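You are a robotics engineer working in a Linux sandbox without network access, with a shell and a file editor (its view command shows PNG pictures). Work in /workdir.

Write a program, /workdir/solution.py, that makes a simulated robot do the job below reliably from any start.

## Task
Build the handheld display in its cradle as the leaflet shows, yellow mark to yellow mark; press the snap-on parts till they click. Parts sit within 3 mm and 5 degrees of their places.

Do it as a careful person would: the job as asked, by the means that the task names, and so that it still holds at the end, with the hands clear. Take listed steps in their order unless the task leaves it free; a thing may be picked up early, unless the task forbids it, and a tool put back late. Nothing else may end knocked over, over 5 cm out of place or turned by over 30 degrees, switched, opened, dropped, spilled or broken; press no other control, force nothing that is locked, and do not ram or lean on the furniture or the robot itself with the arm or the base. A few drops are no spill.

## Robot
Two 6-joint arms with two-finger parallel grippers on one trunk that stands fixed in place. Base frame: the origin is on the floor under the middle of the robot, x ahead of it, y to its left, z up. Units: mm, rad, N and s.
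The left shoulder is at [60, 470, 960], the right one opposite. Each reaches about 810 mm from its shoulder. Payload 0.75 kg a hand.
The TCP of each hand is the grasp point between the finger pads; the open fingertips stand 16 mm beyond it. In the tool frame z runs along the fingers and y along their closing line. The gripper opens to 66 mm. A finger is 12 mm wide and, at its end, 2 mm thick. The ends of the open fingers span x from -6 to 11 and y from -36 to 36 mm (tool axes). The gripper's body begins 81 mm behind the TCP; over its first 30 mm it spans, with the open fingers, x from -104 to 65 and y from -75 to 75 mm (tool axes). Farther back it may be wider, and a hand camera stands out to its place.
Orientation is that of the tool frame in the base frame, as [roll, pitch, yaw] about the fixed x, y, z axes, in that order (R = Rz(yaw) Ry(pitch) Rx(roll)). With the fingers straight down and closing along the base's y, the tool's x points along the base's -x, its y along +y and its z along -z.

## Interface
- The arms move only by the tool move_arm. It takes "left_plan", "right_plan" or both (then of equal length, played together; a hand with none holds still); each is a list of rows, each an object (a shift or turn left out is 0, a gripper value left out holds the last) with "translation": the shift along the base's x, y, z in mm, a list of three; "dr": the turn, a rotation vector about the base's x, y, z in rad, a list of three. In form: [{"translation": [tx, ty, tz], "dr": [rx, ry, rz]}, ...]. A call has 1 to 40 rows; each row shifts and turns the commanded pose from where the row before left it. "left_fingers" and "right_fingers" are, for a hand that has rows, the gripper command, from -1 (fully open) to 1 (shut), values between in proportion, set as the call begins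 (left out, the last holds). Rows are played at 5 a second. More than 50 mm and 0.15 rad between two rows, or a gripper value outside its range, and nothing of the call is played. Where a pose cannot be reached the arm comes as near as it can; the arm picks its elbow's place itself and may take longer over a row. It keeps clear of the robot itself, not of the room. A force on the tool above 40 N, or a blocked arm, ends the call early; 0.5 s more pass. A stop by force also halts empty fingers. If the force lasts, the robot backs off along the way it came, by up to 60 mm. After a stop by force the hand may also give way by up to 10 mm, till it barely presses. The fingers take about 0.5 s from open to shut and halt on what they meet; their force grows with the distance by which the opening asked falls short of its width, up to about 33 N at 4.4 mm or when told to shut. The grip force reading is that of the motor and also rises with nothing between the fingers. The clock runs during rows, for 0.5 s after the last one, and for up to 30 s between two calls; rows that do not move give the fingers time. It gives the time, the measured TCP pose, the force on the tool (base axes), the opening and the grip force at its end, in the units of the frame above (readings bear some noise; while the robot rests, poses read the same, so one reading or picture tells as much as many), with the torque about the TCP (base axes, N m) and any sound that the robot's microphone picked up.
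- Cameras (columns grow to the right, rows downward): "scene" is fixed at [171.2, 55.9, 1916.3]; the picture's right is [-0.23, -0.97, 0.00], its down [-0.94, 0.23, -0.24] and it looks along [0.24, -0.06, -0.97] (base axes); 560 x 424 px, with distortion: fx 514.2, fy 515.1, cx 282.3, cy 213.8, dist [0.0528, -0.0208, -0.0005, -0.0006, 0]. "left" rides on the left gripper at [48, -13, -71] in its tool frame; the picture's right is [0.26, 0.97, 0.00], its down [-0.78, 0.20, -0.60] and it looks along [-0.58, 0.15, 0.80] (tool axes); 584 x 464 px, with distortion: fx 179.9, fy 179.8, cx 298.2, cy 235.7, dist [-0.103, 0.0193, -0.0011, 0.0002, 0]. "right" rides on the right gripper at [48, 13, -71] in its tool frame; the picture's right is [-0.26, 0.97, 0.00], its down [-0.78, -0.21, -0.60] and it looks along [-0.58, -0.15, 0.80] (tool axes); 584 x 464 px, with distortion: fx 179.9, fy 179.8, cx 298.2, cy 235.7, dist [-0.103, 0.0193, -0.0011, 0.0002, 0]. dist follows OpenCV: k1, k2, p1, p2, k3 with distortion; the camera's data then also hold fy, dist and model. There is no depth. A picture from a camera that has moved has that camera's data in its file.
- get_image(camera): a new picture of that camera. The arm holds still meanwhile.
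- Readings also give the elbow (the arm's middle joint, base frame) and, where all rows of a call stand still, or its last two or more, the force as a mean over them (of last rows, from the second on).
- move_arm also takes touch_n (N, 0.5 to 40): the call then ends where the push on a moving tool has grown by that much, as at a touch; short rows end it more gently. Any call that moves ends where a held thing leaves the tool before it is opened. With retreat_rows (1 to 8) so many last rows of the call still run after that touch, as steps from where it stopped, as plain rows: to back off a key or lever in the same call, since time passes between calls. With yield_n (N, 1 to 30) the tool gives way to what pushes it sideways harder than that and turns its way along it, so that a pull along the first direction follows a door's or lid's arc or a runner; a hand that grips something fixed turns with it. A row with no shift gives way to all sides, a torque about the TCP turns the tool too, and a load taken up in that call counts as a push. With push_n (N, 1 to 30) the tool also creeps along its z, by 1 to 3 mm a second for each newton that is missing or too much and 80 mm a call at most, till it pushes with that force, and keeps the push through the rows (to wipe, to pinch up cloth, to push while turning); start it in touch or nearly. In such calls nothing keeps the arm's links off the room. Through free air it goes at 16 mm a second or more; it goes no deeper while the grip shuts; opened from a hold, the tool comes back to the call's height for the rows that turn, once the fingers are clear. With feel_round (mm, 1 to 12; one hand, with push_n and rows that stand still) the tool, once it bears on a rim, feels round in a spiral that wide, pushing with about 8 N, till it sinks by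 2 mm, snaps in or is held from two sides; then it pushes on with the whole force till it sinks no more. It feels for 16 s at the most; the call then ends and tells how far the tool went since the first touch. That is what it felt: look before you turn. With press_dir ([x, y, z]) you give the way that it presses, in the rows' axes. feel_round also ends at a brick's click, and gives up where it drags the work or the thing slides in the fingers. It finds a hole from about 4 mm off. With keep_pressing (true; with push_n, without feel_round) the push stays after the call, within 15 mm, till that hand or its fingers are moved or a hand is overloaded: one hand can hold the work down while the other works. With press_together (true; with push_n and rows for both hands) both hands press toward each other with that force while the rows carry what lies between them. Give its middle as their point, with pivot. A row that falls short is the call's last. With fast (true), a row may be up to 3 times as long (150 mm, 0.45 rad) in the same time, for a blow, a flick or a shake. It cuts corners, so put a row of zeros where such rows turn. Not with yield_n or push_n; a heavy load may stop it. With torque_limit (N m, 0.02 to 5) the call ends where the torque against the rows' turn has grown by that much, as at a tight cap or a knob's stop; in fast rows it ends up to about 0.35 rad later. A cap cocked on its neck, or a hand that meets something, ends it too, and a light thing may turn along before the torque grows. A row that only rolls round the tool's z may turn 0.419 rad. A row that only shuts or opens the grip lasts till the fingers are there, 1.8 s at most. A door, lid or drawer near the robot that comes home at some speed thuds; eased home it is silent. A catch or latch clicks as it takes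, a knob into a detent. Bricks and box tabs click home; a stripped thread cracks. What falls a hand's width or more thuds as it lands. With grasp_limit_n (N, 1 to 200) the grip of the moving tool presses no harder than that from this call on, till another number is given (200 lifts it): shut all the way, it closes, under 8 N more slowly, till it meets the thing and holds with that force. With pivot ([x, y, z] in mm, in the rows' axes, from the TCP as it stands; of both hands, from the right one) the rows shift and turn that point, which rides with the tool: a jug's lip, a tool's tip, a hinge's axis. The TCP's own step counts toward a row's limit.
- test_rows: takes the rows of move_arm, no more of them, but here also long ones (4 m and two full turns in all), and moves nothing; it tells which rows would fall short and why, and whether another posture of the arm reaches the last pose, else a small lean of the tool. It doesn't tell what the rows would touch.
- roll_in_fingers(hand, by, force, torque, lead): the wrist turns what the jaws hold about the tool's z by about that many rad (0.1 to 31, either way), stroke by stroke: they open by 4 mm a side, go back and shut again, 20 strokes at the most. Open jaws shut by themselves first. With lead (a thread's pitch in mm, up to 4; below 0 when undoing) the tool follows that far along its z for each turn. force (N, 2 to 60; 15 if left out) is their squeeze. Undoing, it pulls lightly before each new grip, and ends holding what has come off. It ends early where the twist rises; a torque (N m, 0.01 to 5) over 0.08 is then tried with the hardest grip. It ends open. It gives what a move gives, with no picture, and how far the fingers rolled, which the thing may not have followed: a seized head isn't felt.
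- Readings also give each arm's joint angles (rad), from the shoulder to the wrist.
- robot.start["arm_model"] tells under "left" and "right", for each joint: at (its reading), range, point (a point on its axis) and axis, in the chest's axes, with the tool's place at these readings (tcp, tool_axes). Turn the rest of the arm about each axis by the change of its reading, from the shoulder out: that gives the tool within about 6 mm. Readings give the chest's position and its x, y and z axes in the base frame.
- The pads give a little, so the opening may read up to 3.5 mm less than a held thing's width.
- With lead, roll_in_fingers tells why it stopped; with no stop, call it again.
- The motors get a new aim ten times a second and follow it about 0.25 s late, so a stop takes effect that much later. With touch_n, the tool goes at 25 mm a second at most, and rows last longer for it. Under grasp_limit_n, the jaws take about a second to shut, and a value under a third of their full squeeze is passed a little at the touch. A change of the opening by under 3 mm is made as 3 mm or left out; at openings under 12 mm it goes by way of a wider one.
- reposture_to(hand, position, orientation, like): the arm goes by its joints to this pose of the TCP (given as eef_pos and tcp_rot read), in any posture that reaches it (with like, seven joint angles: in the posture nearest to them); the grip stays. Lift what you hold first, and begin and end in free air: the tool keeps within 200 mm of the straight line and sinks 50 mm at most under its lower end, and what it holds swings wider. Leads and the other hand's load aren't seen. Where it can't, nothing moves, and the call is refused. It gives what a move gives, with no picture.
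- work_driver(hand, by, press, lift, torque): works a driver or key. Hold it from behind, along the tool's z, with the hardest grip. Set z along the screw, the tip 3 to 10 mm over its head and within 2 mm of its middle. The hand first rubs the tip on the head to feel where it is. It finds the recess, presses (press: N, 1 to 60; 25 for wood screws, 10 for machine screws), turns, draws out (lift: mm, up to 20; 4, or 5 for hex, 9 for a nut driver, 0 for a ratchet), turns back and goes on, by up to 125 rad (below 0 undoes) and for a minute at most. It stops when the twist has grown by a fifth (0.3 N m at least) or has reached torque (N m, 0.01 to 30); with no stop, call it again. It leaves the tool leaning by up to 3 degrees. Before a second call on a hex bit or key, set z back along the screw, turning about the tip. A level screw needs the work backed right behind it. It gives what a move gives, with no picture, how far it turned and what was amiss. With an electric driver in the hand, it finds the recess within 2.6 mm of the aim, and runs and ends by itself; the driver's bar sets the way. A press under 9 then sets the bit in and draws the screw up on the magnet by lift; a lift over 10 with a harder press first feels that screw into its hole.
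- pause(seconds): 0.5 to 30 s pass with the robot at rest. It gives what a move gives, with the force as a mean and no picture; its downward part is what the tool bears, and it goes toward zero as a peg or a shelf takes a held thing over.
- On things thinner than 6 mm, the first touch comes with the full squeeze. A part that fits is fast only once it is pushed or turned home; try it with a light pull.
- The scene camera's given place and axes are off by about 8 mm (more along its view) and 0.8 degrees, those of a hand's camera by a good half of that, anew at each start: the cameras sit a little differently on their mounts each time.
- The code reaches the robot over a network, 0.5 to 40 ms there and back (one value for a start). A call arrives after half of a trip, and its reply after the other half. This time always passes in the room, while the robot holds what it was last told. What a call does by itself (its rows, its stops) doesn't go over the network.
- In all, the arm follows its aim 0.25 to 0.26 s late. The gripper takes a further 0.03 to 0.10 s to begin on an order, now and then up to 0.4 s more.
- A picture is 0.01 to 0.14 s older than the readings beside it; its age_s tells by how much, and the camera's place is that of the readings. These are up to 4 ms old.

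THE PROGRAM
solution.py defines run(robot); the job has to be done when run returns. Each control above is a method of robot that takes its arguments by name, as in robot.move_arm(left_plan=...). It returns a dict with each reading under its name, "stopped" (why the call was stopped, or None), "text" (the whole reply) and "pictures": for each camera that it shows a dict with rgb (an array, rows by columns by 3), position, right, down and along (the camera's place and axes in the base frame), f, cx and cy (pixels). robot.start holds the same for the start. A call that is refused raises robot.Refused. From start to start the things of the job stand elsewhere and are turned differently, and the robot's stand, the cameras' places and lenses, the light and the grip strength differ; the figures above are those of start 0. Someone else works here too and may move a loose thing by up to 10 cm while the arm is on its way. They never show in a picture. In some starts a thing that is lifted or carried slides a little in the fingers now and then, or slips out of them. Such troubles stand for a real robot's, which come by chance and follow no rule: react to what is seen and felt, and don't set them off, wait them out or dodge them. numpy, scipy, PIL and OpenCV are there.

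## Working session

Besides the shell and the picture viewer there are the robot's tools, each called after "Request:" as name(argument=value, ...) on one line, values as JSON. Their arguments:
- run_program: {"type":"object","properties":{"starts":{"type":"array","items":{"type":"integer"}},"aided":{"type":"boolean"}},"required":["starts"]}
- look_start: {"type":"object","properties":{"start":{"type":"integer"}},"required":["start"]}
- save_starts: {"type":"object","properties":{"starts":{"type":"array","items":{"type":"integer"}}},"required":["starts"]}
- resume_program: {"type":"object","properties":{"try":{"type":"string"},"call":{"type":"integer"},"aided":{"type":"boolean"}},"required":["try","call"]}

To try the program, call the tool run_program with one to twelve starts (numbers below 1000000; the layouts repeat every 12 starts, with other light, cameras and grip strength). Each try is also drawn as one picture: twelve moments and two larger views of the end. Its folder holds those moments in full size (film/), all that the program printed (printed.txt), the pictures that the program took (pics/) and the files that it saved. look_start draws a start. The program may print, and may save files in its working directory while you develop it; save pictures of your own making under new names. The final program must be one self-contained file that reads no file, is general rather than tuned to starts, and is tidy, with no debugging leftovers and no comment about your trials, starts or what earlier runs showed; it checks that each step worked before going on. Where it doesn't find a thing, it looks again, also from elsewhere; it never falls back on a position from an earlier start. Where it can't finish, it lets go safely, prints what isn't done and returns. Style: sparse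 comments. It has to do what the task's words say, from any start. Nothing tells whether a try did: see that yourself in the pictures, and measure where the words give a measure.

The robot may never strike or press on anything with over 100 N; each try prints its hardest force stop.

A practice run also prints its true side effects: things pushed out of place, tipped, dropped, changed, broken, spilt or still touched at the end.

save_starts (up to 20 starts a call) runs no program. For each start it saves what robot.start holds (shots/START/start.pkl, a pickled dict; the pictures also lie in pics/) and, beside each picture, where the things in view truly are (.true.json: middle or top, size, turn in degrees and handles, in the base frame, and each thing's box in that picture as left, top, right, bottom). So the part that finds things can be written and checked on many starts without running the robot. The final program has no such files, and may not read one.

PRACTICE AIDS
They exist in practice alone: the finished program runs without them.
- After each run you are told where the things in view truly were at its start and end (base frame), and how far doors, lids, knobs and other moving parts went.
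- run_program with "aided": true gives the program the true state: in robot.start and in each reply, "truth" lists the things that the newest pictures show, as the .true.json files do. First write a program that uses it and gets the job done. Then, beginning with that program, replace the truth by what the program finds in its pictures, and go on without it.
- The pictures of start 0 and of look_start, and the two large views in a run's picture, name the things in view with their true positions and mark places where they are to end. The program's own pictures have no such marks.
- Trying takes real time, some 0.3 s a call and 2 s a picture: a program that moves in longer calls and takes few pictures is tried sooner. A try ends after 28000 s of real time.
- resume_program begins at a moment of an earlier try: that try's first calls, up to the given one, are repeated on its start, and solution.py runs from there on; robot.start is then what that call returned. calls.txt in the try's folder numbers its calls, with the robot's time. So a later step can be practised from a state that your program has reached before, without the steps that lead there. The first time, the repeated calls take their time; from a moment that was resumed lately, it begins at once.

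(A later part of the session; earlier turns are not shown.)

```bash
cd /workdir && cat src/f_arm.py src/g_scene.py
```

```text
# ---------------------------------------------------------------- one arm

class Trouble(Exception):
    """A step did not work."""


class Lost(Trouble):
    """A part is not where it should be."""


class Arm:
    """An arm with its calibration. Joint angles `q` are as the motors read; poses are of the true fingers."""
    # joint offsets, shoulder and elbow sag, twists of base and tool, a twist that only holds near by, the camera's mount
    DOUBT = np.r_[[0.04] * 6, 0.01, 0.01, [3] * 3, [0.008] * 3, [2] * 3, [0.008] * 3, [0.35] * 3, [0.002] * 3,
                  5, 5, 8, [0.012] * 3]
    LOCAL, MOUNT = slice(20, 26), slice(26, 32)
    LONGEST = 597
    FRICTION = np.array([2.6, 0, 6, 2.7, 4.5, 2.5]) / 1000
    PLAY = np.array([2.7, 24, 7.4, 2, 3.9, 3.4]) / 1000
    GAIN = np.array([0.62, 0.92, 0.8, 0.68, 0.62, 0.8])
    CREEP = np.array([0.11, 0, 0.08, 0.16, 0.2, 0.09])
    STIFFNESS = np.array([240, 240, 227, 190, 190, 190]) * 1000
    REVERSAL = np.array([0.8, 0.5, 3, 2, 2, 2]) / 1000
    SCATTER = np.array([1.5, 2, 2, 2.5, 3, 3]) / 1000

    def __init__(self, robot, side, belief):
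        self.robot, self.side, self.belief = robot, side, belief
        self.sign = 1 if side == "left" else -1
        model, chest = robot.start["arm_model"][side], np.array(robot.start["chest position"])
        self.real = [i for i, (low, high) in enumerate(model["range"]) if high > low]
        self.zero, self.range, points, axes = (np.array(model[k])[self.real] for k in ("at", "range", "point", "axis"))
        self.points, self.axes = points + chest, axes / norm(axes)[:, None]
        self.tool = pose(model["tcp"] + chest, Rotation.from_matrix(np.transpose(model["tool_axes"])).as_matrix())
        self.mount = inv(self.stated_pose(robot.start)) @ View(robot.start["pictures"][side]).T
        self.errors, self.slot = np.zeros(len(self.DOUBT)), belief.join(self, self.DOUBT)
        self.trail, self.shoulder_play = np.array([0, 5, 7, -1, 0, 0]) / 1000, 0.045
        self.way, self.strain = np.zeros(6), np.zeros(6)
        self.command, self.adrift, self.clicked = None, False, False
        self.read(robot.start)
        self.last_look, self.origin = self.hand(), self.hand()[:3, 3]

    def correct(self, change):
        self.errors += change

    def chain(self, q):
        """The tool pose that the robot reckons with, and its Jacobian."""
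        T, centres, axes = np.eye(4), np.empty((6, 3)), np.empty((6, 3))
        for i, angle in enumerate(q - self.zero):
            centres[i], axes[i] = apply(T, self.points[i]), T[:3, :3] @ self.axes[i]
            R = rotation(self.axes[i] * angle)
            T = T @ pose(self.points[i] - R @ self.points[i], R)
        T = T @ self.tool
        return T, np.c_[np.cross(axes, T[:3, 3] - centres), axes].T

    def hand(self, q=None, errors=None):
        q, e = self.q if q is None else q, self.errors if errors is None else errors
        sag = np.r_[0, e[6] * (np.sin(q[1]) - 0.7), e[7] * (np.sin(q[1] + q[2]) - 1), 0, 0, 0]
        base = pose(self.points[1])
        return base @ twist(e[8:14]) @ inv(base) @ self.chain(q + e[:6] + sag)[0] @ twist(e[14:20]) @ twist(e[20:26])

    def camera(self, errors=None):
        e = self.errors if errors is None else errors
        return self.hand(errors=e) @ self.mount @ twist(e[self.MOUNT])

    def sensitivity(self, frame, in_hand):
        """How each of the arm's errors makes a body at `frame` seem twisted to the camera."""
        T = self.camera()
        steps = np.diag(self.DOUBT) * 1e-3
        J = np.array([untwist(inv(T) @ self.camera(self.errors + d)) / d.sum() for d in steps]).T
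        if in_hand:
            J[:, :self.MOUNT.start] = 0
        return -adjoint(inv(frame) @ T) @ J

    def look(self):
        keep = 0.9 * np.exp(-norm(gap(self.last_look, self.hand()) * LEVER) / 150)
        slot = slice(self.slot.start + self.LOCAL.start, self.slot.start + self.LOCAL.stop)
        self.belief.rewrite(slot, self.belief.rows((slot, keep * np.eye(6))))
        self.belief.loosen(slot, np.sqrt(1 - keep ** 2) * self.DOUBT[self.LOCAL])
        self.errors[self.LOCAL] *= keep
        self.last_look = self.hand()
        view = View(self.call("get_image", camera=self.side)["pictures"][self.side])
        view.T, view.fingers = self.camera(), self.fingers()
        return view

    def joints(self, goal, seed, model=None):
        q = np.array(seed, float)
        for _ in range(40):
            T, J = self.chain(q)
            miss = gap(model(q) if model else T, goal)
            if np.abs(miss * LEVER).max() < 0.005:
                return q
            J = J * LEVER[:, None]
            step = np.linalg.solve(J.T @ J + 25 * np.eye(6), J.T @ (miss * LEVER))
            q += step * min(1, 0.5 / np.abs(step).max())
            q[2] = max(q[2], 0.25)
        return None

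    def solve(self, goal, spare=0):
        """Joint angles well within the arm's limits that put the fingers at `goal`, or None."""
        wrist = apply(goal, (0, 0, -200)) - self.points[1]
        if norm(wrist) > self.LONGEST + 15:
            return None
        waist = -self.sign * np.arctan2(wrist[1], wrist[0])
        roll = wrap(waist + self.sign * np.arctan2(-goal[1, 0], -goal[0, 0]))
        q = self.joints(goal, (waist, 0.5, 1.1, 0, 1.4, roll), self.hand)
        if q is None:
            return None
        q = wrap(q)
        wrist = apply(self.chain(q)[0], (0, 0, -200)) - self.points[1]
        within = (q > self.range[:, 0] + 0.015) & (q < self.range[:, 1] - 0.015)
        return q if within.all() and q[4] > 0.1 and norm(wrist) < self.LONGEST - spare else None

    def at_ease(self, goal, lift):
        """Whether `goal` and the pose over it can be reached with the wrist bent; a straight one spins the forearm."""
        return all(q is not None and q[4] > 0.3 for q in (self.solve(shifted(goal, (0, 0, z))) for z in (0, lift)))

    def call(self, control, **arguments):
        reply = getattr(self.robot, control)(**arguments)
        heard = " ".join(line for line in reply["text"].splitlines() if line.startswith("heard"))
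        if "snap" in heard or "pop" in heard:
            self.clicked = heard.rfind("snap") > heard.rfind("pop")
        return reply

    def stated_pose(self, reply):
        turn = Rotation.from_euler("xyz", reply[self.side + "_tcp_rot"])
        return pose(reply[self.side + "_eef_pos"], turn.as_matrix())

    def read(self, reply):
        """The joint readings are coarse, so the tool's pose refines them."""
        angles = np.array(reply[self.side + "_joint angles"])[self.real]
        T, J = self.chain(angles)
        weight = 1 / np.array([0.05] * 3 + [0.0007] * 3) ** 2
        miss = gap(T, self.stated_pose(reply))
        self.q = angles + np.linalg.solve((J.T * weight) @ J + np.eye(6) / 0.0005 ** 2, (J.T * weight) @ miss)
        self.opening = reply[self.side + "_gripper_width"]
        self.force = np.array(reply[self.side + "_contact_force"])
        self.reply = reply

    def lag(self, q, way):
        """How far the joints rest from their command after turning the given way."""
        lag = self.trail - self.FRICTION * way
        lag[1] += self.shoulder_play * self.load(q) * (1 - way[1]) / 2
        return lag

    @staticmethod
    def load(q):
        return 0.2 + 0.45 * np.sin(q[1] + 0.2) + 0.35 * np.sin(q[1] + q[2])

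    def take_control(self, q):
        """Goes to `q` in free air, after which the robot's commanded pose is known."""
        self.aim, self.command, self.adrift = q, q - self.lag(q, self.way), False
        T, like = self.chain(self.command)[0], np.zeros(7)
        like[self.real] = q
        self.read(self.call("reposture_to", hand=self.side, position=T[:3, 3].tolist(), like=like.tolist(),
                            orientation=Rotation.from_matrix(T[:3, :3]).as_euler("xyz").tolist()))

    def lose_control(self):
        self.aim, self.command, self.adrift = self.q, self.q - self.lag(self.q, self.way), True

    def sense(self, trust):
        """The force reading shows how far the shoulder and the elbow have taken up their play."""
        shoulder, elbow = -self.force @ self.chain(self.q)[1][:3, 1:3] / self.STIFFNESS[1:3]
        surprise = elbow + 0.0025 - self.strain[2]
        self.strain[2] += surprise * np.clip(abs(surprise) / 0.018, trust, 0.8)
        if shoulder < -0.005:
            self.strain[1] = min(self.strain[1], self.PLAY[1] + shoulder)

    def play(self, rows, **options):
        """Returns whether all rows were played."""
        self.origin = self.hand()[:3, 3]
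        self.read(self.call("move_arm", **{self.side + "_plan": rows}, **options))
        if self.reply["stopped"]:
            say("  STOP", self.reply["stopped"][:110])
            self.lose_control()
            if "left the tool" in self.reply["stopped"]:
                raise Lost("the part slipped from the fingers")
        return not self.reply["stopped"]

    def send(self, commands, **options):
        if any(q is None for q in commands):
            raise Trouble("a pose is out of reach")
        rows, T = [], self.chain(self.command)[0]
        for q in commands:
            step, T = gap(T, self.chain(q)[0]), self.chain(q)[0]
            count = int(max(norm(step[:3]) / 49, norm(step[3:]) / 0.148)) + 1
            rows += [{"translation": (step[:3] / count).tolist(), "dr": (step[3:] / count).tolist()}] * count
        if not all(self.play(rows[i:i + 40], **options) for i in range(0, len(rows), 40)):
            return False
        self.command = commands[-1]
        return True

    def follow(self, path):
        """Drives through the joint angles in `path`, with each joint's friction taken up ahead."""
        self.aim = np.r_[self.q[0], self.aim[1:]]
        self.way[0] = 0
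        commands = []
        for q in path:
            way = np.clip(self.way + (q - self.aim) / self.REVERSAL, -1, 1)
            if abs(way[1] - self.way[1]) > 0.5:
                commands.append(self.aim - self.lag(self.aim, way))
            self.aim, self.way = q, way
            commands.append(q - self.lag(q, way))
        if not self.send([*commands, commands[-1]]):
            raise Trouble("the %s arm met something" % self.side)
        if self.adrift:
            self.take_control(self.aim)
        J = self.chain(self.q)[1] / np.array([0.4] * 3 + [0.006] * 3)[:, None]
        miss = 0.6 * np.linalg.solve(J.T @ J + np.diag(self.SCATTER ** -2), J.T @ J @ (self.q - self.aim))
        if self.way[1] < 0.9:
            self.shoulder_play += 0.36 * (self.q - self.aim)[1] * (self.way[1] < -0.9)
            miss *= [0, 0, 0.2, 0.2, 0.2, 0.2]
        self.trail += miss * [0.3, 1, 1, 1, 1, 1]
        self.strain = self.PLAY * self.way
        self.sense(0.42)

    def nudge(self, point, target):
        """One short step down that brings `point` of the hand to `target`, allowing for the joints' play.

        The commanded orientation stays as it is, because any turn scatters the arm by a millimetre.
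        """
        before, command, (T, J) = self.q, self.command, self.chain(self.command)
        miss, per_mm = target - apply(self.hand(), point), np.linalg.inv(J)[:, :3]
        effect = np.array([apply(self.hand(before + d), point) - target + miss for d in 1e-3 * np.eye(6)]) * 1e3
        shift, rng = miss, np.random.default_rng(0)
        for width in (4, 1.2, 0.3):
            trial = np.vstack([shift, shift + width * rng.standard_normal((1500, 3))])
            strain = self.strain + trial @ per_mm.T
            turned = self.GAIN * (strain - np.clip(strain, -self.PLAY, self.PLAY)) + self.CREEP * strain
            risk = np.c_[0.1 * (trial - miss * [0, 0, 1]), 80 * np.maximum(self.PLAY[1] - strain[:, 1], 0),
                         0.5 * np.minimum(np.abs(strain[:, 2]) / self.PLAY[2], 1.15) ** 2]
            shift = trial[norm(np.c_[(turned @ effect - miss) * [1, 1, 0.5], risk]).argmin()]
        self.send([self.joints(shifted(T, shift), command)])
        turned = self.q - before
        limit, slid = self.PLAY + 0.12 * np.abs(turned), np.minimum(np.abs(turned) / 0.0025, 1)
        self.strain = np.clip(self.strain + self.command - command - turned, -limit, limit)
        self.strain += 0.66 * slid * (np.sign(turned) * limit - self.strain)
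        self.sense(0.22)
        self.aim, self.way = self.q, np.where(slid > 0.3, np.sign(turned), self.way)

    def shift(self, d):
        self.send([self.joints(shifted(self.chain(self.command)[0], d), self.command)])
        self.aim = self.q

    def bear(self, force, shifts=np.zeros((3, 3))):
        """The robot itself keeps a downward push through the shifts, which leaves its command unknown."""
        self.play([{"translation": d.tolist()} for d in shifts], push_n=force, press_dir=[0, 0, -1])
        self.lose_control()

    def press(self, point):
        """Leans straight down on `point` of the hand, harder and harder till it clicks, and eases off again."""
        rest, start, down = self.command, apply(self.hand(), point), np.array([0, 0, -1])
        wrench = np.r_[down, np.cross(start - self.hand()[:3, 3], down)]
        per_newton = wrench @ self.chain(self.q)[1] / self.STIFFNESS
        for force in range(4, 54, 4):
            done = self.send([rest + force * per_newton] * 2)
            say("   press", force, apply(self.hand(), point) - start, "F", self.force)
            if self.clicked or not done or norm((apply(self.hand(), point) - start)[:2]) > 4:
                break
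        if done:
            self.send([rest + share * force * per_newton for share in (0.75, 0.5, 0.25, 0, 0)])
        self.aim = self.q

    def move(self, goal, pace=30):
        """Moves the fingers to `goal`, at `pace` mm a row, their height changing evenly."""
        q = self.solve(goal)
        if q is None:
            raise Trouble("a pose is out of reach")
        if norm(gap(self.hand(self.aim), self.hand())[:3]) > 4:
            self.aim = self.q
        start = self.hand(self.aim)
        count = int(1.4 * max(norm(gap(start, goal)[:3]) / pace, np.abs(q - self.aim).max() / 0.1)) + 1
        path = []
        for s in (1 - np.cos(np.arange(1, count + 1) * np.pi / count)) / 2:
            between = self.aim + s * (q - self.aim)
            if count > 3:
                rise = start[2, 3] + s * (goal[2, 3] - start[2, 3]) - self.hand(between)[2, 3]
                bend = np.array([0, 1, 0, 0, -1, 0])
                between = between + bend * rise / (self.chain(between)[1][2] @ bend)
            path.append(between)
        self.follow(path)

    def fingers(self):
        T = self.hand()
        return [(shape, T @ pose((0, side * self.opening / 2, 0))) for side, shape in zip(SIDES, FINGERS)]

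    def set_opening(self, opening, rows=3, **options):
        options[self.side + "_fingers"] = float(np.clip(1 - opening / 33, -1, 1))
        self.send([self.command] * rows, **options)


# ---------------------------------------------------------------- the things and how they are seen

class Thing:
    """A body whose pose `T` is given in the base frame, or in the tool frame while a hand holds it."""

    def __init__(self, belief, kind, T):
        self.become(kind)
        self.T, self.holder, self.held_as, self.parent = T, None, None, None
        self.tries, self.strayed, self.doubted = 0, False, []
        self.slot = belief.join(self, [2, 2, 0.4, 0.003, 0.003, 0.03 if self.period else 1e-4])

    def become(self, kind):
        self.kind, self.shape = kind, SHAPES[kind]
        self.ground, self.period = WAITING[kind][1:]

    def correct(self, change):
        self.T = self.T @ twist(change)

    def pose(self):
        return self.holder.hand() @ self.T if self.holder else self.T

    def rests_on(self, other):
        return self is other or self.parent is not None and self.parent.rests_on(other)


class Scene:
    def __init__(self, robot):
        self.belief, self.things = Belief(), []
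        self.arms = [Arm(robot, side, self.belief) for side in ("left", "right")]

    def add(self, kind, T):
        self.things.append(Thing(self.belief, kind, T))
        return self.things[-1]

    def bodies(self, without=None):
        return [(t.shape, t.pose()) for t in self.things if t is not without]

    def loosen(self, thing, sigmas):
        """The thing may have shifted, and with it all that rests on it."""
        G = self.belief.rows(*((t.slot, adjoint(inv(t.pose()) @ thing.pose()).T)
                               for t in self.things if t.rests_on(thing))).T * sigmas
        self.belief.P += G @ G.T

    def reset(self, thing, T, sigmas, parent=None, holder=None):
        """Gives the thing a new pose, known to `sigmas` relative to its parent."""
        thing.T, thing.parent, thing.holder = T, parent, holder
        tie = (parent.slot, adjoint(inv(T) @ parent.T)) if parent else (thing.slot, np.zeros((6, 6)))
        self.belief.rewrite(thing.slot, self.belief.rows(tie))
        self.belief.loosen(thing.slot, sigmas)

    @staticmethod
    def evidence(fit, view, softness=1):
        """The twist that a fit reports, and its covariance with what the models leave out."""
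        doubt = np.linalg.inv(fit.info + np.diag([1 / 60 ** 2] * 3 + [1.0] * 3))
        sight = apply(inv(fit.frame), view.T[:3, 3])
        blur = 0.25 * softness / (norm(fit.edges.uv.std(0)) + 1)
        floor = np.diag(np.square([0.1 + 0.0008 * norm(sight)] * 3 + [0.003 + 0.6 * blur] * 2 + [0.002]))
        floor[:3, :3] += np.outer(sight, sight) * (0.001 + blur) ** 2
        return doubt @ fit.pull, doubt + floor

    def measure(self, arm, view, thing, slack=np.zeros(6), least=0.4):
        """Refines the belief with the thing's edges in `view`. If they disagree, it has moved by up to `slack`."""
        frame, view.T = thing.pose(), arm.camera()
        H = self.belief.rows((thing.slot, np.eye(6)), (arm.slot, arm.sensitivity(frame, thing.holder is arm)))
        known = H @ self.belief.P @ H.T
        others = [*self.bodies(thing), *arm.fingers(), *((s, frame @ T) for s, T in thing.ground)]
        others += [SHADOW] * (thing.strayed and not thing.holder)
        shape = shaded(view, SHAPES.get("held " + thing.kind, thing.shape), frame, others) if thing.holder else thing.shape
        fit = Fit(view, [(shape, frame)], frame, known + np.diag(np.square(slack) + FUZZ ** 2), others)
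        thing.fit = fit
        if fit.count < 8 or fit.score < least:
            return False
        miss, noise = self.evidence(fit, view, 2.5 if thing.holder and not thing.period else 1)
        thing.surprise = miss @ np.linalg.solve(known + noise, miss)
        if miss @ np.linalg.solve(known + noise + np.diag(np.square(slack) + FUZZ ** 2), miss) > 22:
            return False
        if thing.surprise > 16:
            self.loosen(thing, slack)
        self.belief.update(H, miss, noise)
        return True

    def fit_fingers(self, arm, view):
        """Finds the camera's place on the gripper from the fingers in its picture."""
        hand, fingers = arm.hand(), arm.fingers()
        H = self.belief.rows((arm.slot, arm.sensitivity(hand, True)))
        known, view.T = H @ self.belief.P @ H.T, arm.camera()
        seeds = [np.zeros(6)]
        if np.trace(known) > 9:
            seeds += [side * np.r_[d, 0, 0, 0] for d in root(known[:3, :3]).T * 1.3 for side in SIDES]
        fits = [Fit(view, [(s, hand @ twist(d) @ inv(hand) @ T) for s, T in fingers], hand @ twist(d),
                    known + np.diag(FUZZ ** 2), self.bodies()) for d in seeds]
        fit, seed = max(zip(fits, seeds), key=lambda pair: pair[0].score)
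        arm.fit = fit
        if fit.score > 0.4:
            miss, noise = self.evidence(fit, view)
            self.belief.update(H, miss + seed, noise)
        return fit.score > 0.4

    def assess(self, arm, view, kind, first, lie, ground, scenery=()):
        """Fits a part of this kind near `first`. If it fits, yields a mark for how surely it is there, and its pose."""
        shape, period = SHAPES[kind], WAITING[kind][2]
        S = arm.sensitivity(first, False)
        doubt = S @ self.belief.P[arm.slot, arm.slot] @ S.T + np.diag(np.square([50, 50, *lie, 1]))
        near = np.array([3, 3, np.inf, np.inf, np.inf, max(0.06, 1.7 / norm(shape.high[:2])) if period else 1e-3])
        doubt = np.linalg.inv(np.linalg.inv(doubt) + np.diag(near ** -2))
        fit = Fit(view, [(shape, first)], first, doubt, [*view.fingers, *scenery, *((s, first @ U) for s, U in ground)])
        if fit.score > 0.3:
            others = [*view.fingers, *scenery, *((s, fit.frame @ U) for s, U in ground)]
            whole = view.shows(view.project(apply(fit.frame, shape.corners))).mean()
            yield fit.score * likeness(view, shape, fit.frame, others) * whole * fit.count / (fit.count + 4), fit.frame

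    def candidates(self, arm, view, kind):
        """Places where `view` shows a part of this kind as it waits for its turn, each with its mark."""
        (foot, ground, period), shape = WAITING[kind], SHAPES[kind]
        return [(mark, flat(*T[:2, 3], foot, yaw_of(T)), view)
                for seen in sightings(view, shape, foot, ground, period, 9 if norm(shape.high[:2]) < 18 else 4)
                for first in (seen, seen @ flat(0, 0, 0, np.pi))[:1 + (period > np.pi)]
                for mark, T in self.assess(arm, view, kind, first, (1, 0.005, 0.005), ground)]


FUZZ = np.array([0.3, 0.3, 0.5, 0.005, 0.005, 0.004])
```

```bash
cd /workdir && sed -n 1,430p src/h_job.py
```

```text
# ---------------------------------------------------------------- the job

# base, seat: the part it is put on, and where.  grip: how far behind the part's middle and how high the fingers end.
# mouth, leave, short: heights over the seat where it may first touch, where it is let go, and what it may lack of that.
# spread: the opening on letting go.  tilt: how much lower one end and one side go in.
# press: for a snap-on part, the opening of the fingers that press it and the height of the face they press on.
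# room: how much wider than the part the fingers come down.
Step = namedtuple("Step", "kind base seat width grip squeeze mouth leave short spread tilt press room",
                  defaults=(None, None, 14))
STEPS = [
    Step("shell", "cradle", (0, 0, 10), 57.7, (0, 5), 25, 10.5, 0, 2.5, 66),
    Step("speaker", "shell", (30.2, 0, 3.9), 27.7, (1, 5), 20, 3, 0, 1.8, 35, (3.5, 3.5)),
    Step("battery", "shell", (-20, 0, 3.7), 33.5, (2, 3), 20, 3, 1, 1.3, 39, press=(0, 9.8)),
    *(Step("spacer", "shell", (*post, 3.8), 12, (1, 7.5), 20, 20.2, 7, 8, 20) for post in POSTS),
    Step("board", "shell", (0, 0, 16.8), 46, (0, -2), 20, 7.2, 1, 2.5, 56),
    Step("frame", "board", (-20, 0, 1.6), 46, (22, 4.5), 16, 4.8, 1.4, 2, 58, press=(0, 5.8)),
    Step("light guide", "frame", (0, 0, 5.8), 40, (1, -2.5), 7, 6.2, 0, 3, 58, (3.5, 3.5)),
    Step("diffuser", "frame", (0, 0, 8.8), 40, (5, -4.8), 5, 3.2, 0, 2, 58, (9.5, 3.2)),
    Step("screen", "frame", (0, 0, 9.8), 40, (5, -4), 6, 2.2, 0, 1.5, 58, (8.5, 3)),
    Step("bezel", "frame", (0, 0, 8), 50.4, (1, -1.5), 12, 4, 1, 2, 60, press=(41, 5)),
    Step("cover", "shell", (0, 0, 13.5), 58, (0, 8), 25, 12, 0.5, 3, 66, press=(44, 22)),
    *(Step(kind, "board", (27, y, 20), 12.8, (1, 5), 20, 4.6, 0.7, 2, 19, press=(0, 12))
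      for kind, y in (("red cap", 16), ("yellow cap", 0), ("green cap", -16))),
    Step("knob", "board", (54, 0, 20), 21.5, (1, 7), 20, 8.8, 0.7, 4, 28, press=(0, 16))]

TIP = np.array([-2.3, 0, 16.5])
BODY = [(x, y, z) for y in range(-75, 76, 15) for x, z in ((-106, -79), (-106, -111), (69, -79), (69, -54))]
CARRY = 836
MARKS = ("cradle", "shell", "board", "frame", "cover")
SWEEP = 99
SURE = 0.55
Sighting = namedtuple("Sighting", "mark T kind")
# In its pocket a pale sheet shows no edges; it is there if it leaves less than this share of the colours unexplained.
FAINT = {"light guide": 1.12, "diffuser": 0.88}
# places of a hand: x, y on its own side, z, heading inwards and lean in degrees
PARK = (380, 520, 930, 90, 0)
SURVEY = [(480, 110, 885, 90, 8), (480, 240, 885, 90, 0), (480, 360, 885, 90, 0), (480, 480, 885, 90, 0)]
FARTHER = [(600, 420, 900, 30, 20), (580, 220, 900, 30, 25), (330, 60, 900, 90, 0), (300, 330, 900, 90, 0)]
ROUND_CRADLE = [(490, 40, 850, 90, 20), (470, 60, 840, 135, 20), (450, 30, 840, 60, 30), (430, 40, 850, 20, 25),
                (500, 0, 835, 90, 28)]


def station(arm, place):
    x, y, z, heading, lean = place
    return pose((x, arm.sign * y, z), leaning(-arm.sign * heading * DEG, lean * DEG))


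def raised(T, height):
    return shifted(T, (0, 0, height))


def bearing(arm, point):
    return np.arctan2(*(point[:2] - arm.points[1, :2])[::-1])


def grip_pose(step, heading, lean, skew=0):
    """The hand's pose in the frame of the part that it grips."""
    back, height = step.grip
    over = flat(0, 0, height - abs(skew) * step.width / 2, heading)
    return over @ pose((-back, 0, 0), rotation((skew, 0, 0)) @ leaning(0, lean)) @ pose(-TIP)


def apart(T, others):
    return all(norm(gap(T, U)[:2]) > 9 for U in others)


def wide(step):
    return min(step.width + step.room, 66)


def spread(thing, sideways, upward, tilt, turn):
    return np.array([sideways, sideways, upward, tilt, tilt, turn if thing.period else 1e-4])


class Job(Scene):
    def __init__(self, robot):
        super().__init__(robot)
        self.built, self.spare_place, self.chance = {}, None, np.random.default_rng(0)

    # ---- finding things

    def calibrate(self, arm):
        """Learns the arm's errors from the cradle as seen from several sides."""
        seen = 0
        for place in ROUND_CRADLE * 2:
            arm.move(station(arm, place))
            view = arm.look()
            if not seen:
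                self.fit_fingers(arm, view)
                view.T = arm.camera()
                mark, T, _ = max(self.candidates(arm, view, "cradle"), key=lambda one: one[0], default=(0, 0, 0))
                say("cradle mark", mark)
                if mark < 0.08:
                    continue
                if "cradle" not in self.built:
                    self.built["cradle"] = self.add("cradle", T)
                    self.loosen(self.built["cradle"], np.array([30, 30, 0, 0, 0, 0.1]))
                cradle, level = self.built["cradle"], [0, 1, 5]
                H = self.belief.rows((cradle.slot, np.eye(6)), (arm.slot, arm.sensitivity(cradle.T, False)))
                self.belief.update(H[level], untwist(inv(cradle.T) @ T)[level], np.diag([5, 5, 0.05]) ** 2)
            seen += self.measure(arm, view, cradle)
            if seen < 3:
                self.belief.loosen(arm.slot, np.r_[0.15 * arm.DOUBT[:20], np.zeros(12)])
            if seen == len(ROUND_CRADLE):
                break
        if seen < 3:
            raise Trouble("the cradle is not to be seen")

    def survey(self, arm):
        found = []
        for place in SURVEY:
            arm.move(station(arm, place))
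            view = arm.look()
            self.fit_fingers(arm, view)
            self.measure(arm, view, self.built["cradle"])
            view.T = arm.camera()
            for kind in sorted({step.kind for step in STEPS}):
                found += [(*one, kind) for one in self.candidates(arm, view, kind)]
        return found

    @staticmethod
    def clearance(point, things):
        return min((norm(np.maximum(np.abs(apply(inv(t.T), point)[:2]) - t.shape.high[:2], 0)) for t in things),
                   default=np.inf)

    def vacant(self, kind, T, things):
        """Whether a part of this kind could lie at `T` without sharing its place with one of `things`."""
        return abs(T[1, 3]) < 620 and self.clearance(T[:3, 3], things) > 0.7 * min(SHAPES[kind].high[:2])

    def assign(self, found):
        """Takes the surest sightings first; no two things share a place."""
        wanted, blueness = [step.kind for step in STEPS], {}
        for mark, T, view, kind in sorted(found, key=lambda one: -one[0]):
            if mark > 0.15 and kind in wanted and self.vacant(kind, T, self.things):
                wanted.remove(kind)
                thing = self.add(kind, T)
                self.loosen(thing, spread(thing, 3, 0, 0, 0.02))
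                say(kind, T[:3, 3], round(yaw_of(T) / DEG), round(mark, 2))
                if kind == "shell":
                    self.spare_place = T
                if kind in ("diffuser", "light guide"):
                    seen, _, on, _ = colours(view, thing.shape, T, view.fingers)
                    blueness[thing] = np.median(tint(seen[on]) @ (-1, 0, 1))
        if len(blueness) == 2:
            for thing, kind in zip(sorted(blueness, key=blueness.get), ("diffuser", "light guide")):
                thing.become(kind)

    def place_holders(self):
        for kind, places in HOLDERS.items():
            pairs = [(complex(*places[t.kind]), complex(*t.T[:2, 3])) for t in self.things if t.kind in places]
            if len(pairs) > 1:
                model, seen = np.transpose(pairs)
                yaw = np.angle(np.vdot(model - model.mean(), seen - seen.mean()))
                middle = seen.mean() - model.mean() * np.exp(1j * yaw)
                self.add(kind, flat(middle.real, middle.imag, BENCH_Z, yaw))

    def surface(self, points, without=None):
        """The height of whatever is known to lie under each point."""
        eye = np.r_[np.mean(points, 0)[:2], 20000]
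        rays = (points - eye) / norm(points - eye)[:, None]
        return eye[2] + cast(self.bodies(without), eye, rays)[0] * rays[:, 2]

    def lookout(self, point, back, heights=(105,)):
        """An arm and a pose from which its camera sees `point` from above, or from `back` mm behind."""
        for height, arm, lean in product(heights, sorted(self.arms, key=lambda arm: -arm.sign * point[1]), (30, 15, 0)):
            heading = bearing(arm, point) - arm.sign * 25 * DEG
            T = flat(*point[:2], point[2] + height, heading) @ pose((-back, 0, 0), leaning(0, lean * DEG))
            if arm.at_ease(T, 40) and self.headroom(T, 66, None) > 12:
                return [(arm, T)]
        return []

    def at_rest(self, thing, shape, T):
        """How a body comes to lie at the place and heading of `T`. Small ones are taken to lie level."""
        T = flat(*T[:2, 3], 0, yaw_of(T))
        if shape.high[0] < 20:
            rim = [(*point, 0) for point in rect(*1.2 * shape.high[:2])]
            return raised(T, np.sort(self.surface(apply(T, rim), thing))[1])
        pts = np.stack(np.meshgrid(*np.linspace(0.3 - shape.high[:2], shape.high[:2] - 0.3, 21).T, 0), -1).reshape(-1, 3)
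        rays = (pts + (0, 0, 20000)) / norm(pts + (0, 0, 20000))[:, None]
        underside = cast([(shape, np.eye(4))], np.array([0, 0, -20000]), rays)[0] * rays[:, 2] - 20000
        plane = np.c_[np.ones(len(pts)), pts[:, :2]]
        z, a, b = linprog([1, 0, 0], -plane, underside - self.surface(apply(T, pts), thing), bounds=(None, None)).x
        return T @ pose((0, 0, z), rotation(np.clip((b, -a, 0), -0.5, 0.5)))

    def strays(self, arm, view, painted, step, thing, kind):
        """Sightings of a thing that may lie on anything: marks and poses."""
        shape, period, scenery, tried = SHAPES[kind], WAITING[kind][2], [*self.bodies(thing), SHADOW], []
        large, work = shape.high[0] > 20, self.built[[name for name in MARKS if name in self.built][-1]].shape.solids[0]
        for foot, colour in ((2, PAINT), (20, PAINT), (42, PAINT), (0, BENCH), (9, FOAM), (8.5, WHITE),
                             (self.seat(step)[2, 3] - BENCH_Z, work.colour)):
            for seen in sightings(painted if colour is PAINT else view, shape, BENCH_Z + foot, floor(colour), period, 3 - large):
                top = apply(seen, (0, 0, shape.face))
                sight = top - view.T[:3, 3]
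                for T in (seen, seen @ flat(0, 0, 0, np.pi))[:1 + (period > np.pi)]:
                    for _ in range(2):
                        T = self.at_rest(thing, shape, T)
                        now = apply(T, (0, 0, shape.face))
                        T = shifted(T, top + sight * (now[2] - top[2]) / sight[2] - now)
                    if all(norm(gap(T, U) * LEVER ** 0.5) > 2 for U in tried):
                        tried.append(T)
                        askew = 0.1 if large else 0.03
                        for mark, U in self.assess(arm, view, kind, T, (2.5, askew, askew), [], scenery):
                            yield mark, U if large else flat(*U[:2, 3], T[2, 3], yaw_of(U))

    def recognise(self, arm, view, step, thing):
        """Sightings of the thing, on whatever and whichever way up it lies; the surest come first."""
        def unexplained_share(kind, T):
            there, gone = mismatch(view, apply(T, SHAPES[kind].corners), [[(SHAPES[kind], T), *scene], scene])
            return there / gone

        for holder in self.things:
            if holder.kind in HOLDERS and self.clearance(view.T[:3, 3], [holder]) < 60:
                self.measure(arm, view, holder, self.slack(holder), 0.33)
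        self.align(arm, view)
        scene, seat, found = [*self.bodies(thing), *view.fingers], self.seat(step), []
        painted, limit = unexplained(view, SHAPES[step.kind], scene), FAINT.get(step.kind, 1.4)
        fits = [(mark, T, step.kind) for mark, T, _ in self.candidates(arm, view, step.kind)]
        for kind in (step.kind, "tipped " + step.kind, "flipped " + step.kind)[:3 - (step.kind in TWO_FACED)]:
            if kind in SHAPES:
                fits += [(mark, T, kind) for mark, T in self.strays(arm, view, painted, step, thing, kind)]
        fits = [fit for fit in fits if self.surface(fit[1][None, :3, 3], thing)[0] < fit[1][2, 3] + 6 or fit[2] in FLIPPED]
        if view.shows(view.project(seat[:3, 3]), 120) and unexplained_share(step.kind, seat) < limit:
            seated = self.assess(arm, view, step.kind, raised(seat, step.leave), (3, 0.02, 0.02), [], self.bodies(thing))
            fits += [(mark, T, step.kind) for mark, T in seated]
            found += [Sighting(0.28, seat, step.kind)] * (step.kind in FAINT)
        twins = [t for t in self.things if t is not thing and t.kind == step.kind]
        for mark, T, kind in fits:
            if mark > 0.12 and self.vacant(kind, T, twins) and (left := unexplained_share(kind, T)) < limit:
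                mark = np.sqrt(mark * max(standing_out(view, painted, SHAPES[kind], T, scene), 0.1))
                mark *= min(1.65 - 0.87 * left, 1) * (0.85 if kind in FLIPPED else 1)
                found.append(Sighting(mark * 0.75 ** sum(not apart(T, [U]) for U in thing.doubted), T, kind))
        say("  sight", [(round(float(m), 2), T[:3, 3].round().tolist(), k) for m, T, k, *_ in sorted(found, key=lambda f: -f[0])[:3]])
        return sorted(found, key=lambda one: -one.mark)

    def closer_looks(self, step, thing, spots):
        """Looks from each spot, and then closely at whatever might be the thing. Yields the surest sighting so far."""
        def sight(arm, goal):
            self.approach(arm, goal)
            return self.recognise(arm, arm.look(), step, thing)

        checked, best = [], Sighting(0, None, None)
        for spot in spots:
            for hint in sight(*spot)[:6]:
                if hint.mark > max(0.18, best.mark - 0.1) and best.mark < SURE and apart(hint.T, checked):
                    checked.append(hint.T)
                    close = [one for near in self.lookout(hint.T[:3, 3], 20, (50, 70, 105)) for one in sight(*near)]
                    best = max([best, *close], key=lambda one: one.mark)
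            yield best

    def find(self, step, thing):
        """Looks for a thing that is not where it was: first near by, then all over the bench."""
        last = np.r_[thing.pose()[:2, 3], BENCH_Z]
        if thing.holder:
            back = (thing.holder.origin - thing.holder.hand()[:3, 3])[:2]
            last[:2] += back * 50 / max(norm(back), 100)
        self.reset(thing, flat(*last[:2], 0), np.zeros(6))
        arms = sorted(self.arms, key=lambda arm: -arm.sign * last[1])
        far = [(arm, station(arm, place)) for arm in arms for place in SURVEY + FARTHER]
        spots = [*self.lookout(last, 45), *self.lookout(last, -45), *(spot for spot in far if spot[0].at_ease(spot[1], 0))]
        for count, best in enumerate(self.closer_looks(step, thing, spots[:SWEEP])):
            if best.mark > max(SURE - 0.03 * count, 0.17):
                return self.adopt(step, thing, best)
        thing.tries += 2
        raise Lost("the %s is nowhere to be seen" % step.kind)

    def compare(self, arm, thing, kind):
        """How much worse a new picture fits the thing if that is of this kind and turned the other way round."""
        view = arm.look()
        self.measure(arm, view, thing, self.slack(thing))
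        view.T, scene = arm.camera(), [*self.bodies(thing), *view.fingers]
        ways = (thing.shape, thing.T), (SHAPES[kind], thing.T @ flat(0, 0, 0, np.pi))
        now, other = mismatch(view, apply(thing.T, thing.shape.corners), [[way, *scene] for way in ways], inside=True)
        say("  compare", thing.kind, kind, round(other / now, 2))
        return other / now

    def adopt(self, step, thing, sighting):
        mark, T, kind = sighting
        say("  adopt", kind, round(mark, 2), T[:3, 3], round(yaw_of(T) / DEG), round(tilt_of(T) / DEG))
        thing.doubted += [T] * bool(mark < SURE)
        thing.become(kind)
        thing.ground, thing.strayed = [], True
        self.reset(thing, T, spread(thing, 2, 2.5, 0.06 if thing.shape.high[0] > 20 else 0.01, 1 / thing.shape.high[0]))
        for arm, goal in self.lookout(T[:3, 3], 20, (50, 70, 105)):
            self.approach(arm, goal)
            if kind not in TWO_FACED:
                self.inspect(arm, thing)
            elif self.compare(arm, thing, "flipped " + kind) < 1:
                self.turn_round(thing, "flipped " + kind)

    def turn_round(self, thing, kind):
        thing.become(kind)
        self.reset(thing, thing.T @ flat(0, 0, 0, np.pi), spread(thing, 1, 1, 0.01, 0.05))

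    # ---- planning

    def headroom(self, hand, opening, without):
        """The least height of the fingers and the gripper's body over what lies under or close beside them."""
        pts = np.vstack([BODY, *(f.pts[f.pts[:, 2] > -25] + (0, side * opening / 2, 0) for side, f in zip(SIDES, FINGERS))])
        pts = (apply(hand, pts)[:, None] + np.array([(*p, 0) for p in rect(3, 3)])).reshape(-1, 3)
        return (pts[:, 2] - self.surface(pts, without)).min()

    def cramp(self, hand, opening, thing):
        """A cost for the hand's nearness to other things; fingertips may brush the bench."""
        hand = raised(hand, max(0, BENCH_Z + 3 - apply(hand, TIP)[2]))
        return 2 * np.clip(3 - self.headroom(hand, opening, thing), 0, 6)

    def ease(self, arm, hand, opening, thing):
        """What it costs to work with the hand at this pose, and the roll of the wrist; None if it is out of reach."""
        inwards = -arm.sign * wrap(np.arctan2(hand[0, 1], -hand[1, 1]) - bearing(arm, hand[:3, 3])) / DEG
        q = arm.solve(hand, 5) if -100 < inwards < 120 else None
        over = None if q is None else arm.solve(raised(hand, 60), 5)
        if over is not None:
            awkward = 0.7 * (inwards < 8) + 2 * (arm.sign * hand[1, 3] < -60) + 25 * max(0.3 - min(q[4], over[4]), 0)
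            return abs(inwards - 30) / 40 + awkward + self.cramp(hand, opening, thing), q[5]

    def plan(self, step, thing):
        """The arm, the lean, the skew, and the headings in the part's frame for taking it and for setting it down."""
        def ways(T, opening):
            tried = {heading: self.ease(arm, T @ grip_pose(step, heading, lean, skew), opening, thing)
                     for heading in np.arange(0, 360, 180 if thing.period else 15) * DEG}
            return {heading: way for heading, way in tried.items() if way}

        options = []
        # At a lean of 30 degrees the camera looks straight down on the fingertips. A skew reaches a little farther.
        slants = [(abs(lean - 31) / 4 + abs(skew), lean * DEG, skew * DEG)
                  for lean in range(9, 43, 3) for skew in (0, -3, 3, -6, 6, -9, 9)[:7 if thing.period else 1]]
        for (cost, lean, skew), arm in product(sorted(slants), self.arms):
            if any(option[0] < cost + 1 for option in options) or arm.sign * thing.T[1, 3] < -150:
                continue
            takes = ways(thing.T, wide(step))
            puts = ways(self.entry(arm, step)[0], step.spread) if takes else {}
            options += [(takes[a][0] + puts[b][0] + cost + 0.3 * abs(takes[a][1] - puts[b][1]), arm, lean, skew, a, b)
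                        for a, b in product(takes, puts) if a == b or thing.period <= np.pi]
        return min(options, key=lambda option: option[0])[1:] if options else None

    def seat(self, step):
        return self.built[step.base].T @ pose(step.seat)

    def entry(self, arm, step):
        """The pose in which the part is set down, its lowest point, and the way in which it then slides.

        Some parts have too little room to go in flat. They go in with the far corner low and slide away from the
        shoulder, as the arm does anyhow when it bears down, till that corner meets the pocket's.
        """
        seat, size = raised(self.seat(step), step.leave), SHAPES[step.kind].high
        way = np.array([np.cos(bearing(arm, seat[:3, 3])), np.sin(bearing(arm, seat[:3, 3])), 0])
        if not step.tilt:
            return seat, np.zeros(3), way
        x, y = np.sign(way @ seat[:3, :2]) if WAITING[step.kind][2] else way @ seat[:3, :2]
        turn = rotation(np.array([-y * step.tilt[1] / size[1], x * step.tilt[0] / size[0], 0]) / 2)
        corner = size * (x, y, 0)
        return seat @ pose(corner - (1.8 * x, 1.8 * y, 0), turn) @ pose(-corner), corner, way

    def free_spot(self, thing):
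        """A place on the bench before the cradle, as far as may be from other things."""
        spots = [apply(self.built["cradle"].T, (x, -120, 0)) for x in (0, -30, 30, -70)]
        others = [t for t in self.things if t is not thing]
        return max(spots, key=lambda spot: min(self.clearance(spot, others), 40))

    def backdrop(self, thing):
        """A place with a plain, dark ground, against which a slide in the fingers shows for sure.

        The diffuser is too thin to be picked off the bench, so it keeps to the straight way.
        """
        if thing.kind == "diffuser" and self.home(thing) is not None:
            way = (self.home(thing) - self.built["cradle"].T)[:3, 3]
            return self.built["cradle"].T[:3, 3] + way * 175 / norm(way)
        return self.free_spot(thing)

    # ---- moving and looking

    def travel(self, arm, goal):
        """Up, across, and down on to `goal`."""
        start = arm.hand()
        far = norm(gap(start, goal)[:2]) > 25
        level = max(CARRY if far else 0, goal[2, 3] + 10)
        if start[2, 3] < level - 4:
            self.rise(arm, level)
        if far:
            over = raised(goal, level - goal[2, 3])
            arm.move(over if arm.solve(over) is not None else goal)
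        arm.move(goal, pace=8)

    @staticmethod
    def rise(arm, level=CARRY):
        lack = level - arm.hand()[2, 3]
        goals = (raised(arm.hand(), lack) @ twist(np.r_[0, 0, 0, 0, turn * DEG, 0]) for turn in (0, 8, -8, 20, -20, 40, -40))
        if lack > 4:
            arm.move(next((goal for goal in goals if arm.solve(goal) is not None), arm.hand()), pace=10)

    def approach(self, arm, goal):
        """Goes to `goal` with the fingers out of the camera's way."""
        self.make_way(arm)
        if norm(gap(arm.hand(), goal)[:3]) > 8:
            self.rise(arm)
            arm.set_opening(66)
            self.travel(arm, goal)

    def make_way(self, arm):
        for other in self.arms:
            if other is not arm and abs(other.hand()[1, 3]) < 500:
                self.park(other)

    def park(self, arm):
        self.rise(arm)
        arm.move(station(arm, PARK))

    def align(self, arm, view, without=None):
        """Measures the work in the cradle, if that is near."""
        marks = [self.built[kind] for kind in MARKS if kind in self.built]
        for mark in marks if norm(gap(arm.hand(), marks[0].T)[:2]) < 150 else ():
            if mark is not without:
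                self.measure(arm, view, mark, self.slack(mark), 0.35)
        view.T = arm.camera()

    def inspect(self, arm, thing, least=0.4, loose=True):
        """Takes a picture, and measures the thing in it. Returns whether it was seen."""
        view = arm.look()
        self.align(arm, view, thing)
        return self.measure(arm, view, thing, loose * self.slack(thing), least)

    @staticmethod
    def slack(thing):
        if thing.holder:
            return np.array([2.5, 0.1, 2.5, 0.02, 0.08, 0.02 * bool(thing.period)])
        return spread(thing, 1, 0.1, 0, 0.02) * (0 if thing.kind == "cradle" else 0.5 if thing.parent else 4)

    def jostle(self):
        """Whatever lies loose in the cradle may have slid within its guides."""
        for kind, play in (("shell", 0.4), ("board", 0.25), ("frame", 0.05)):
```

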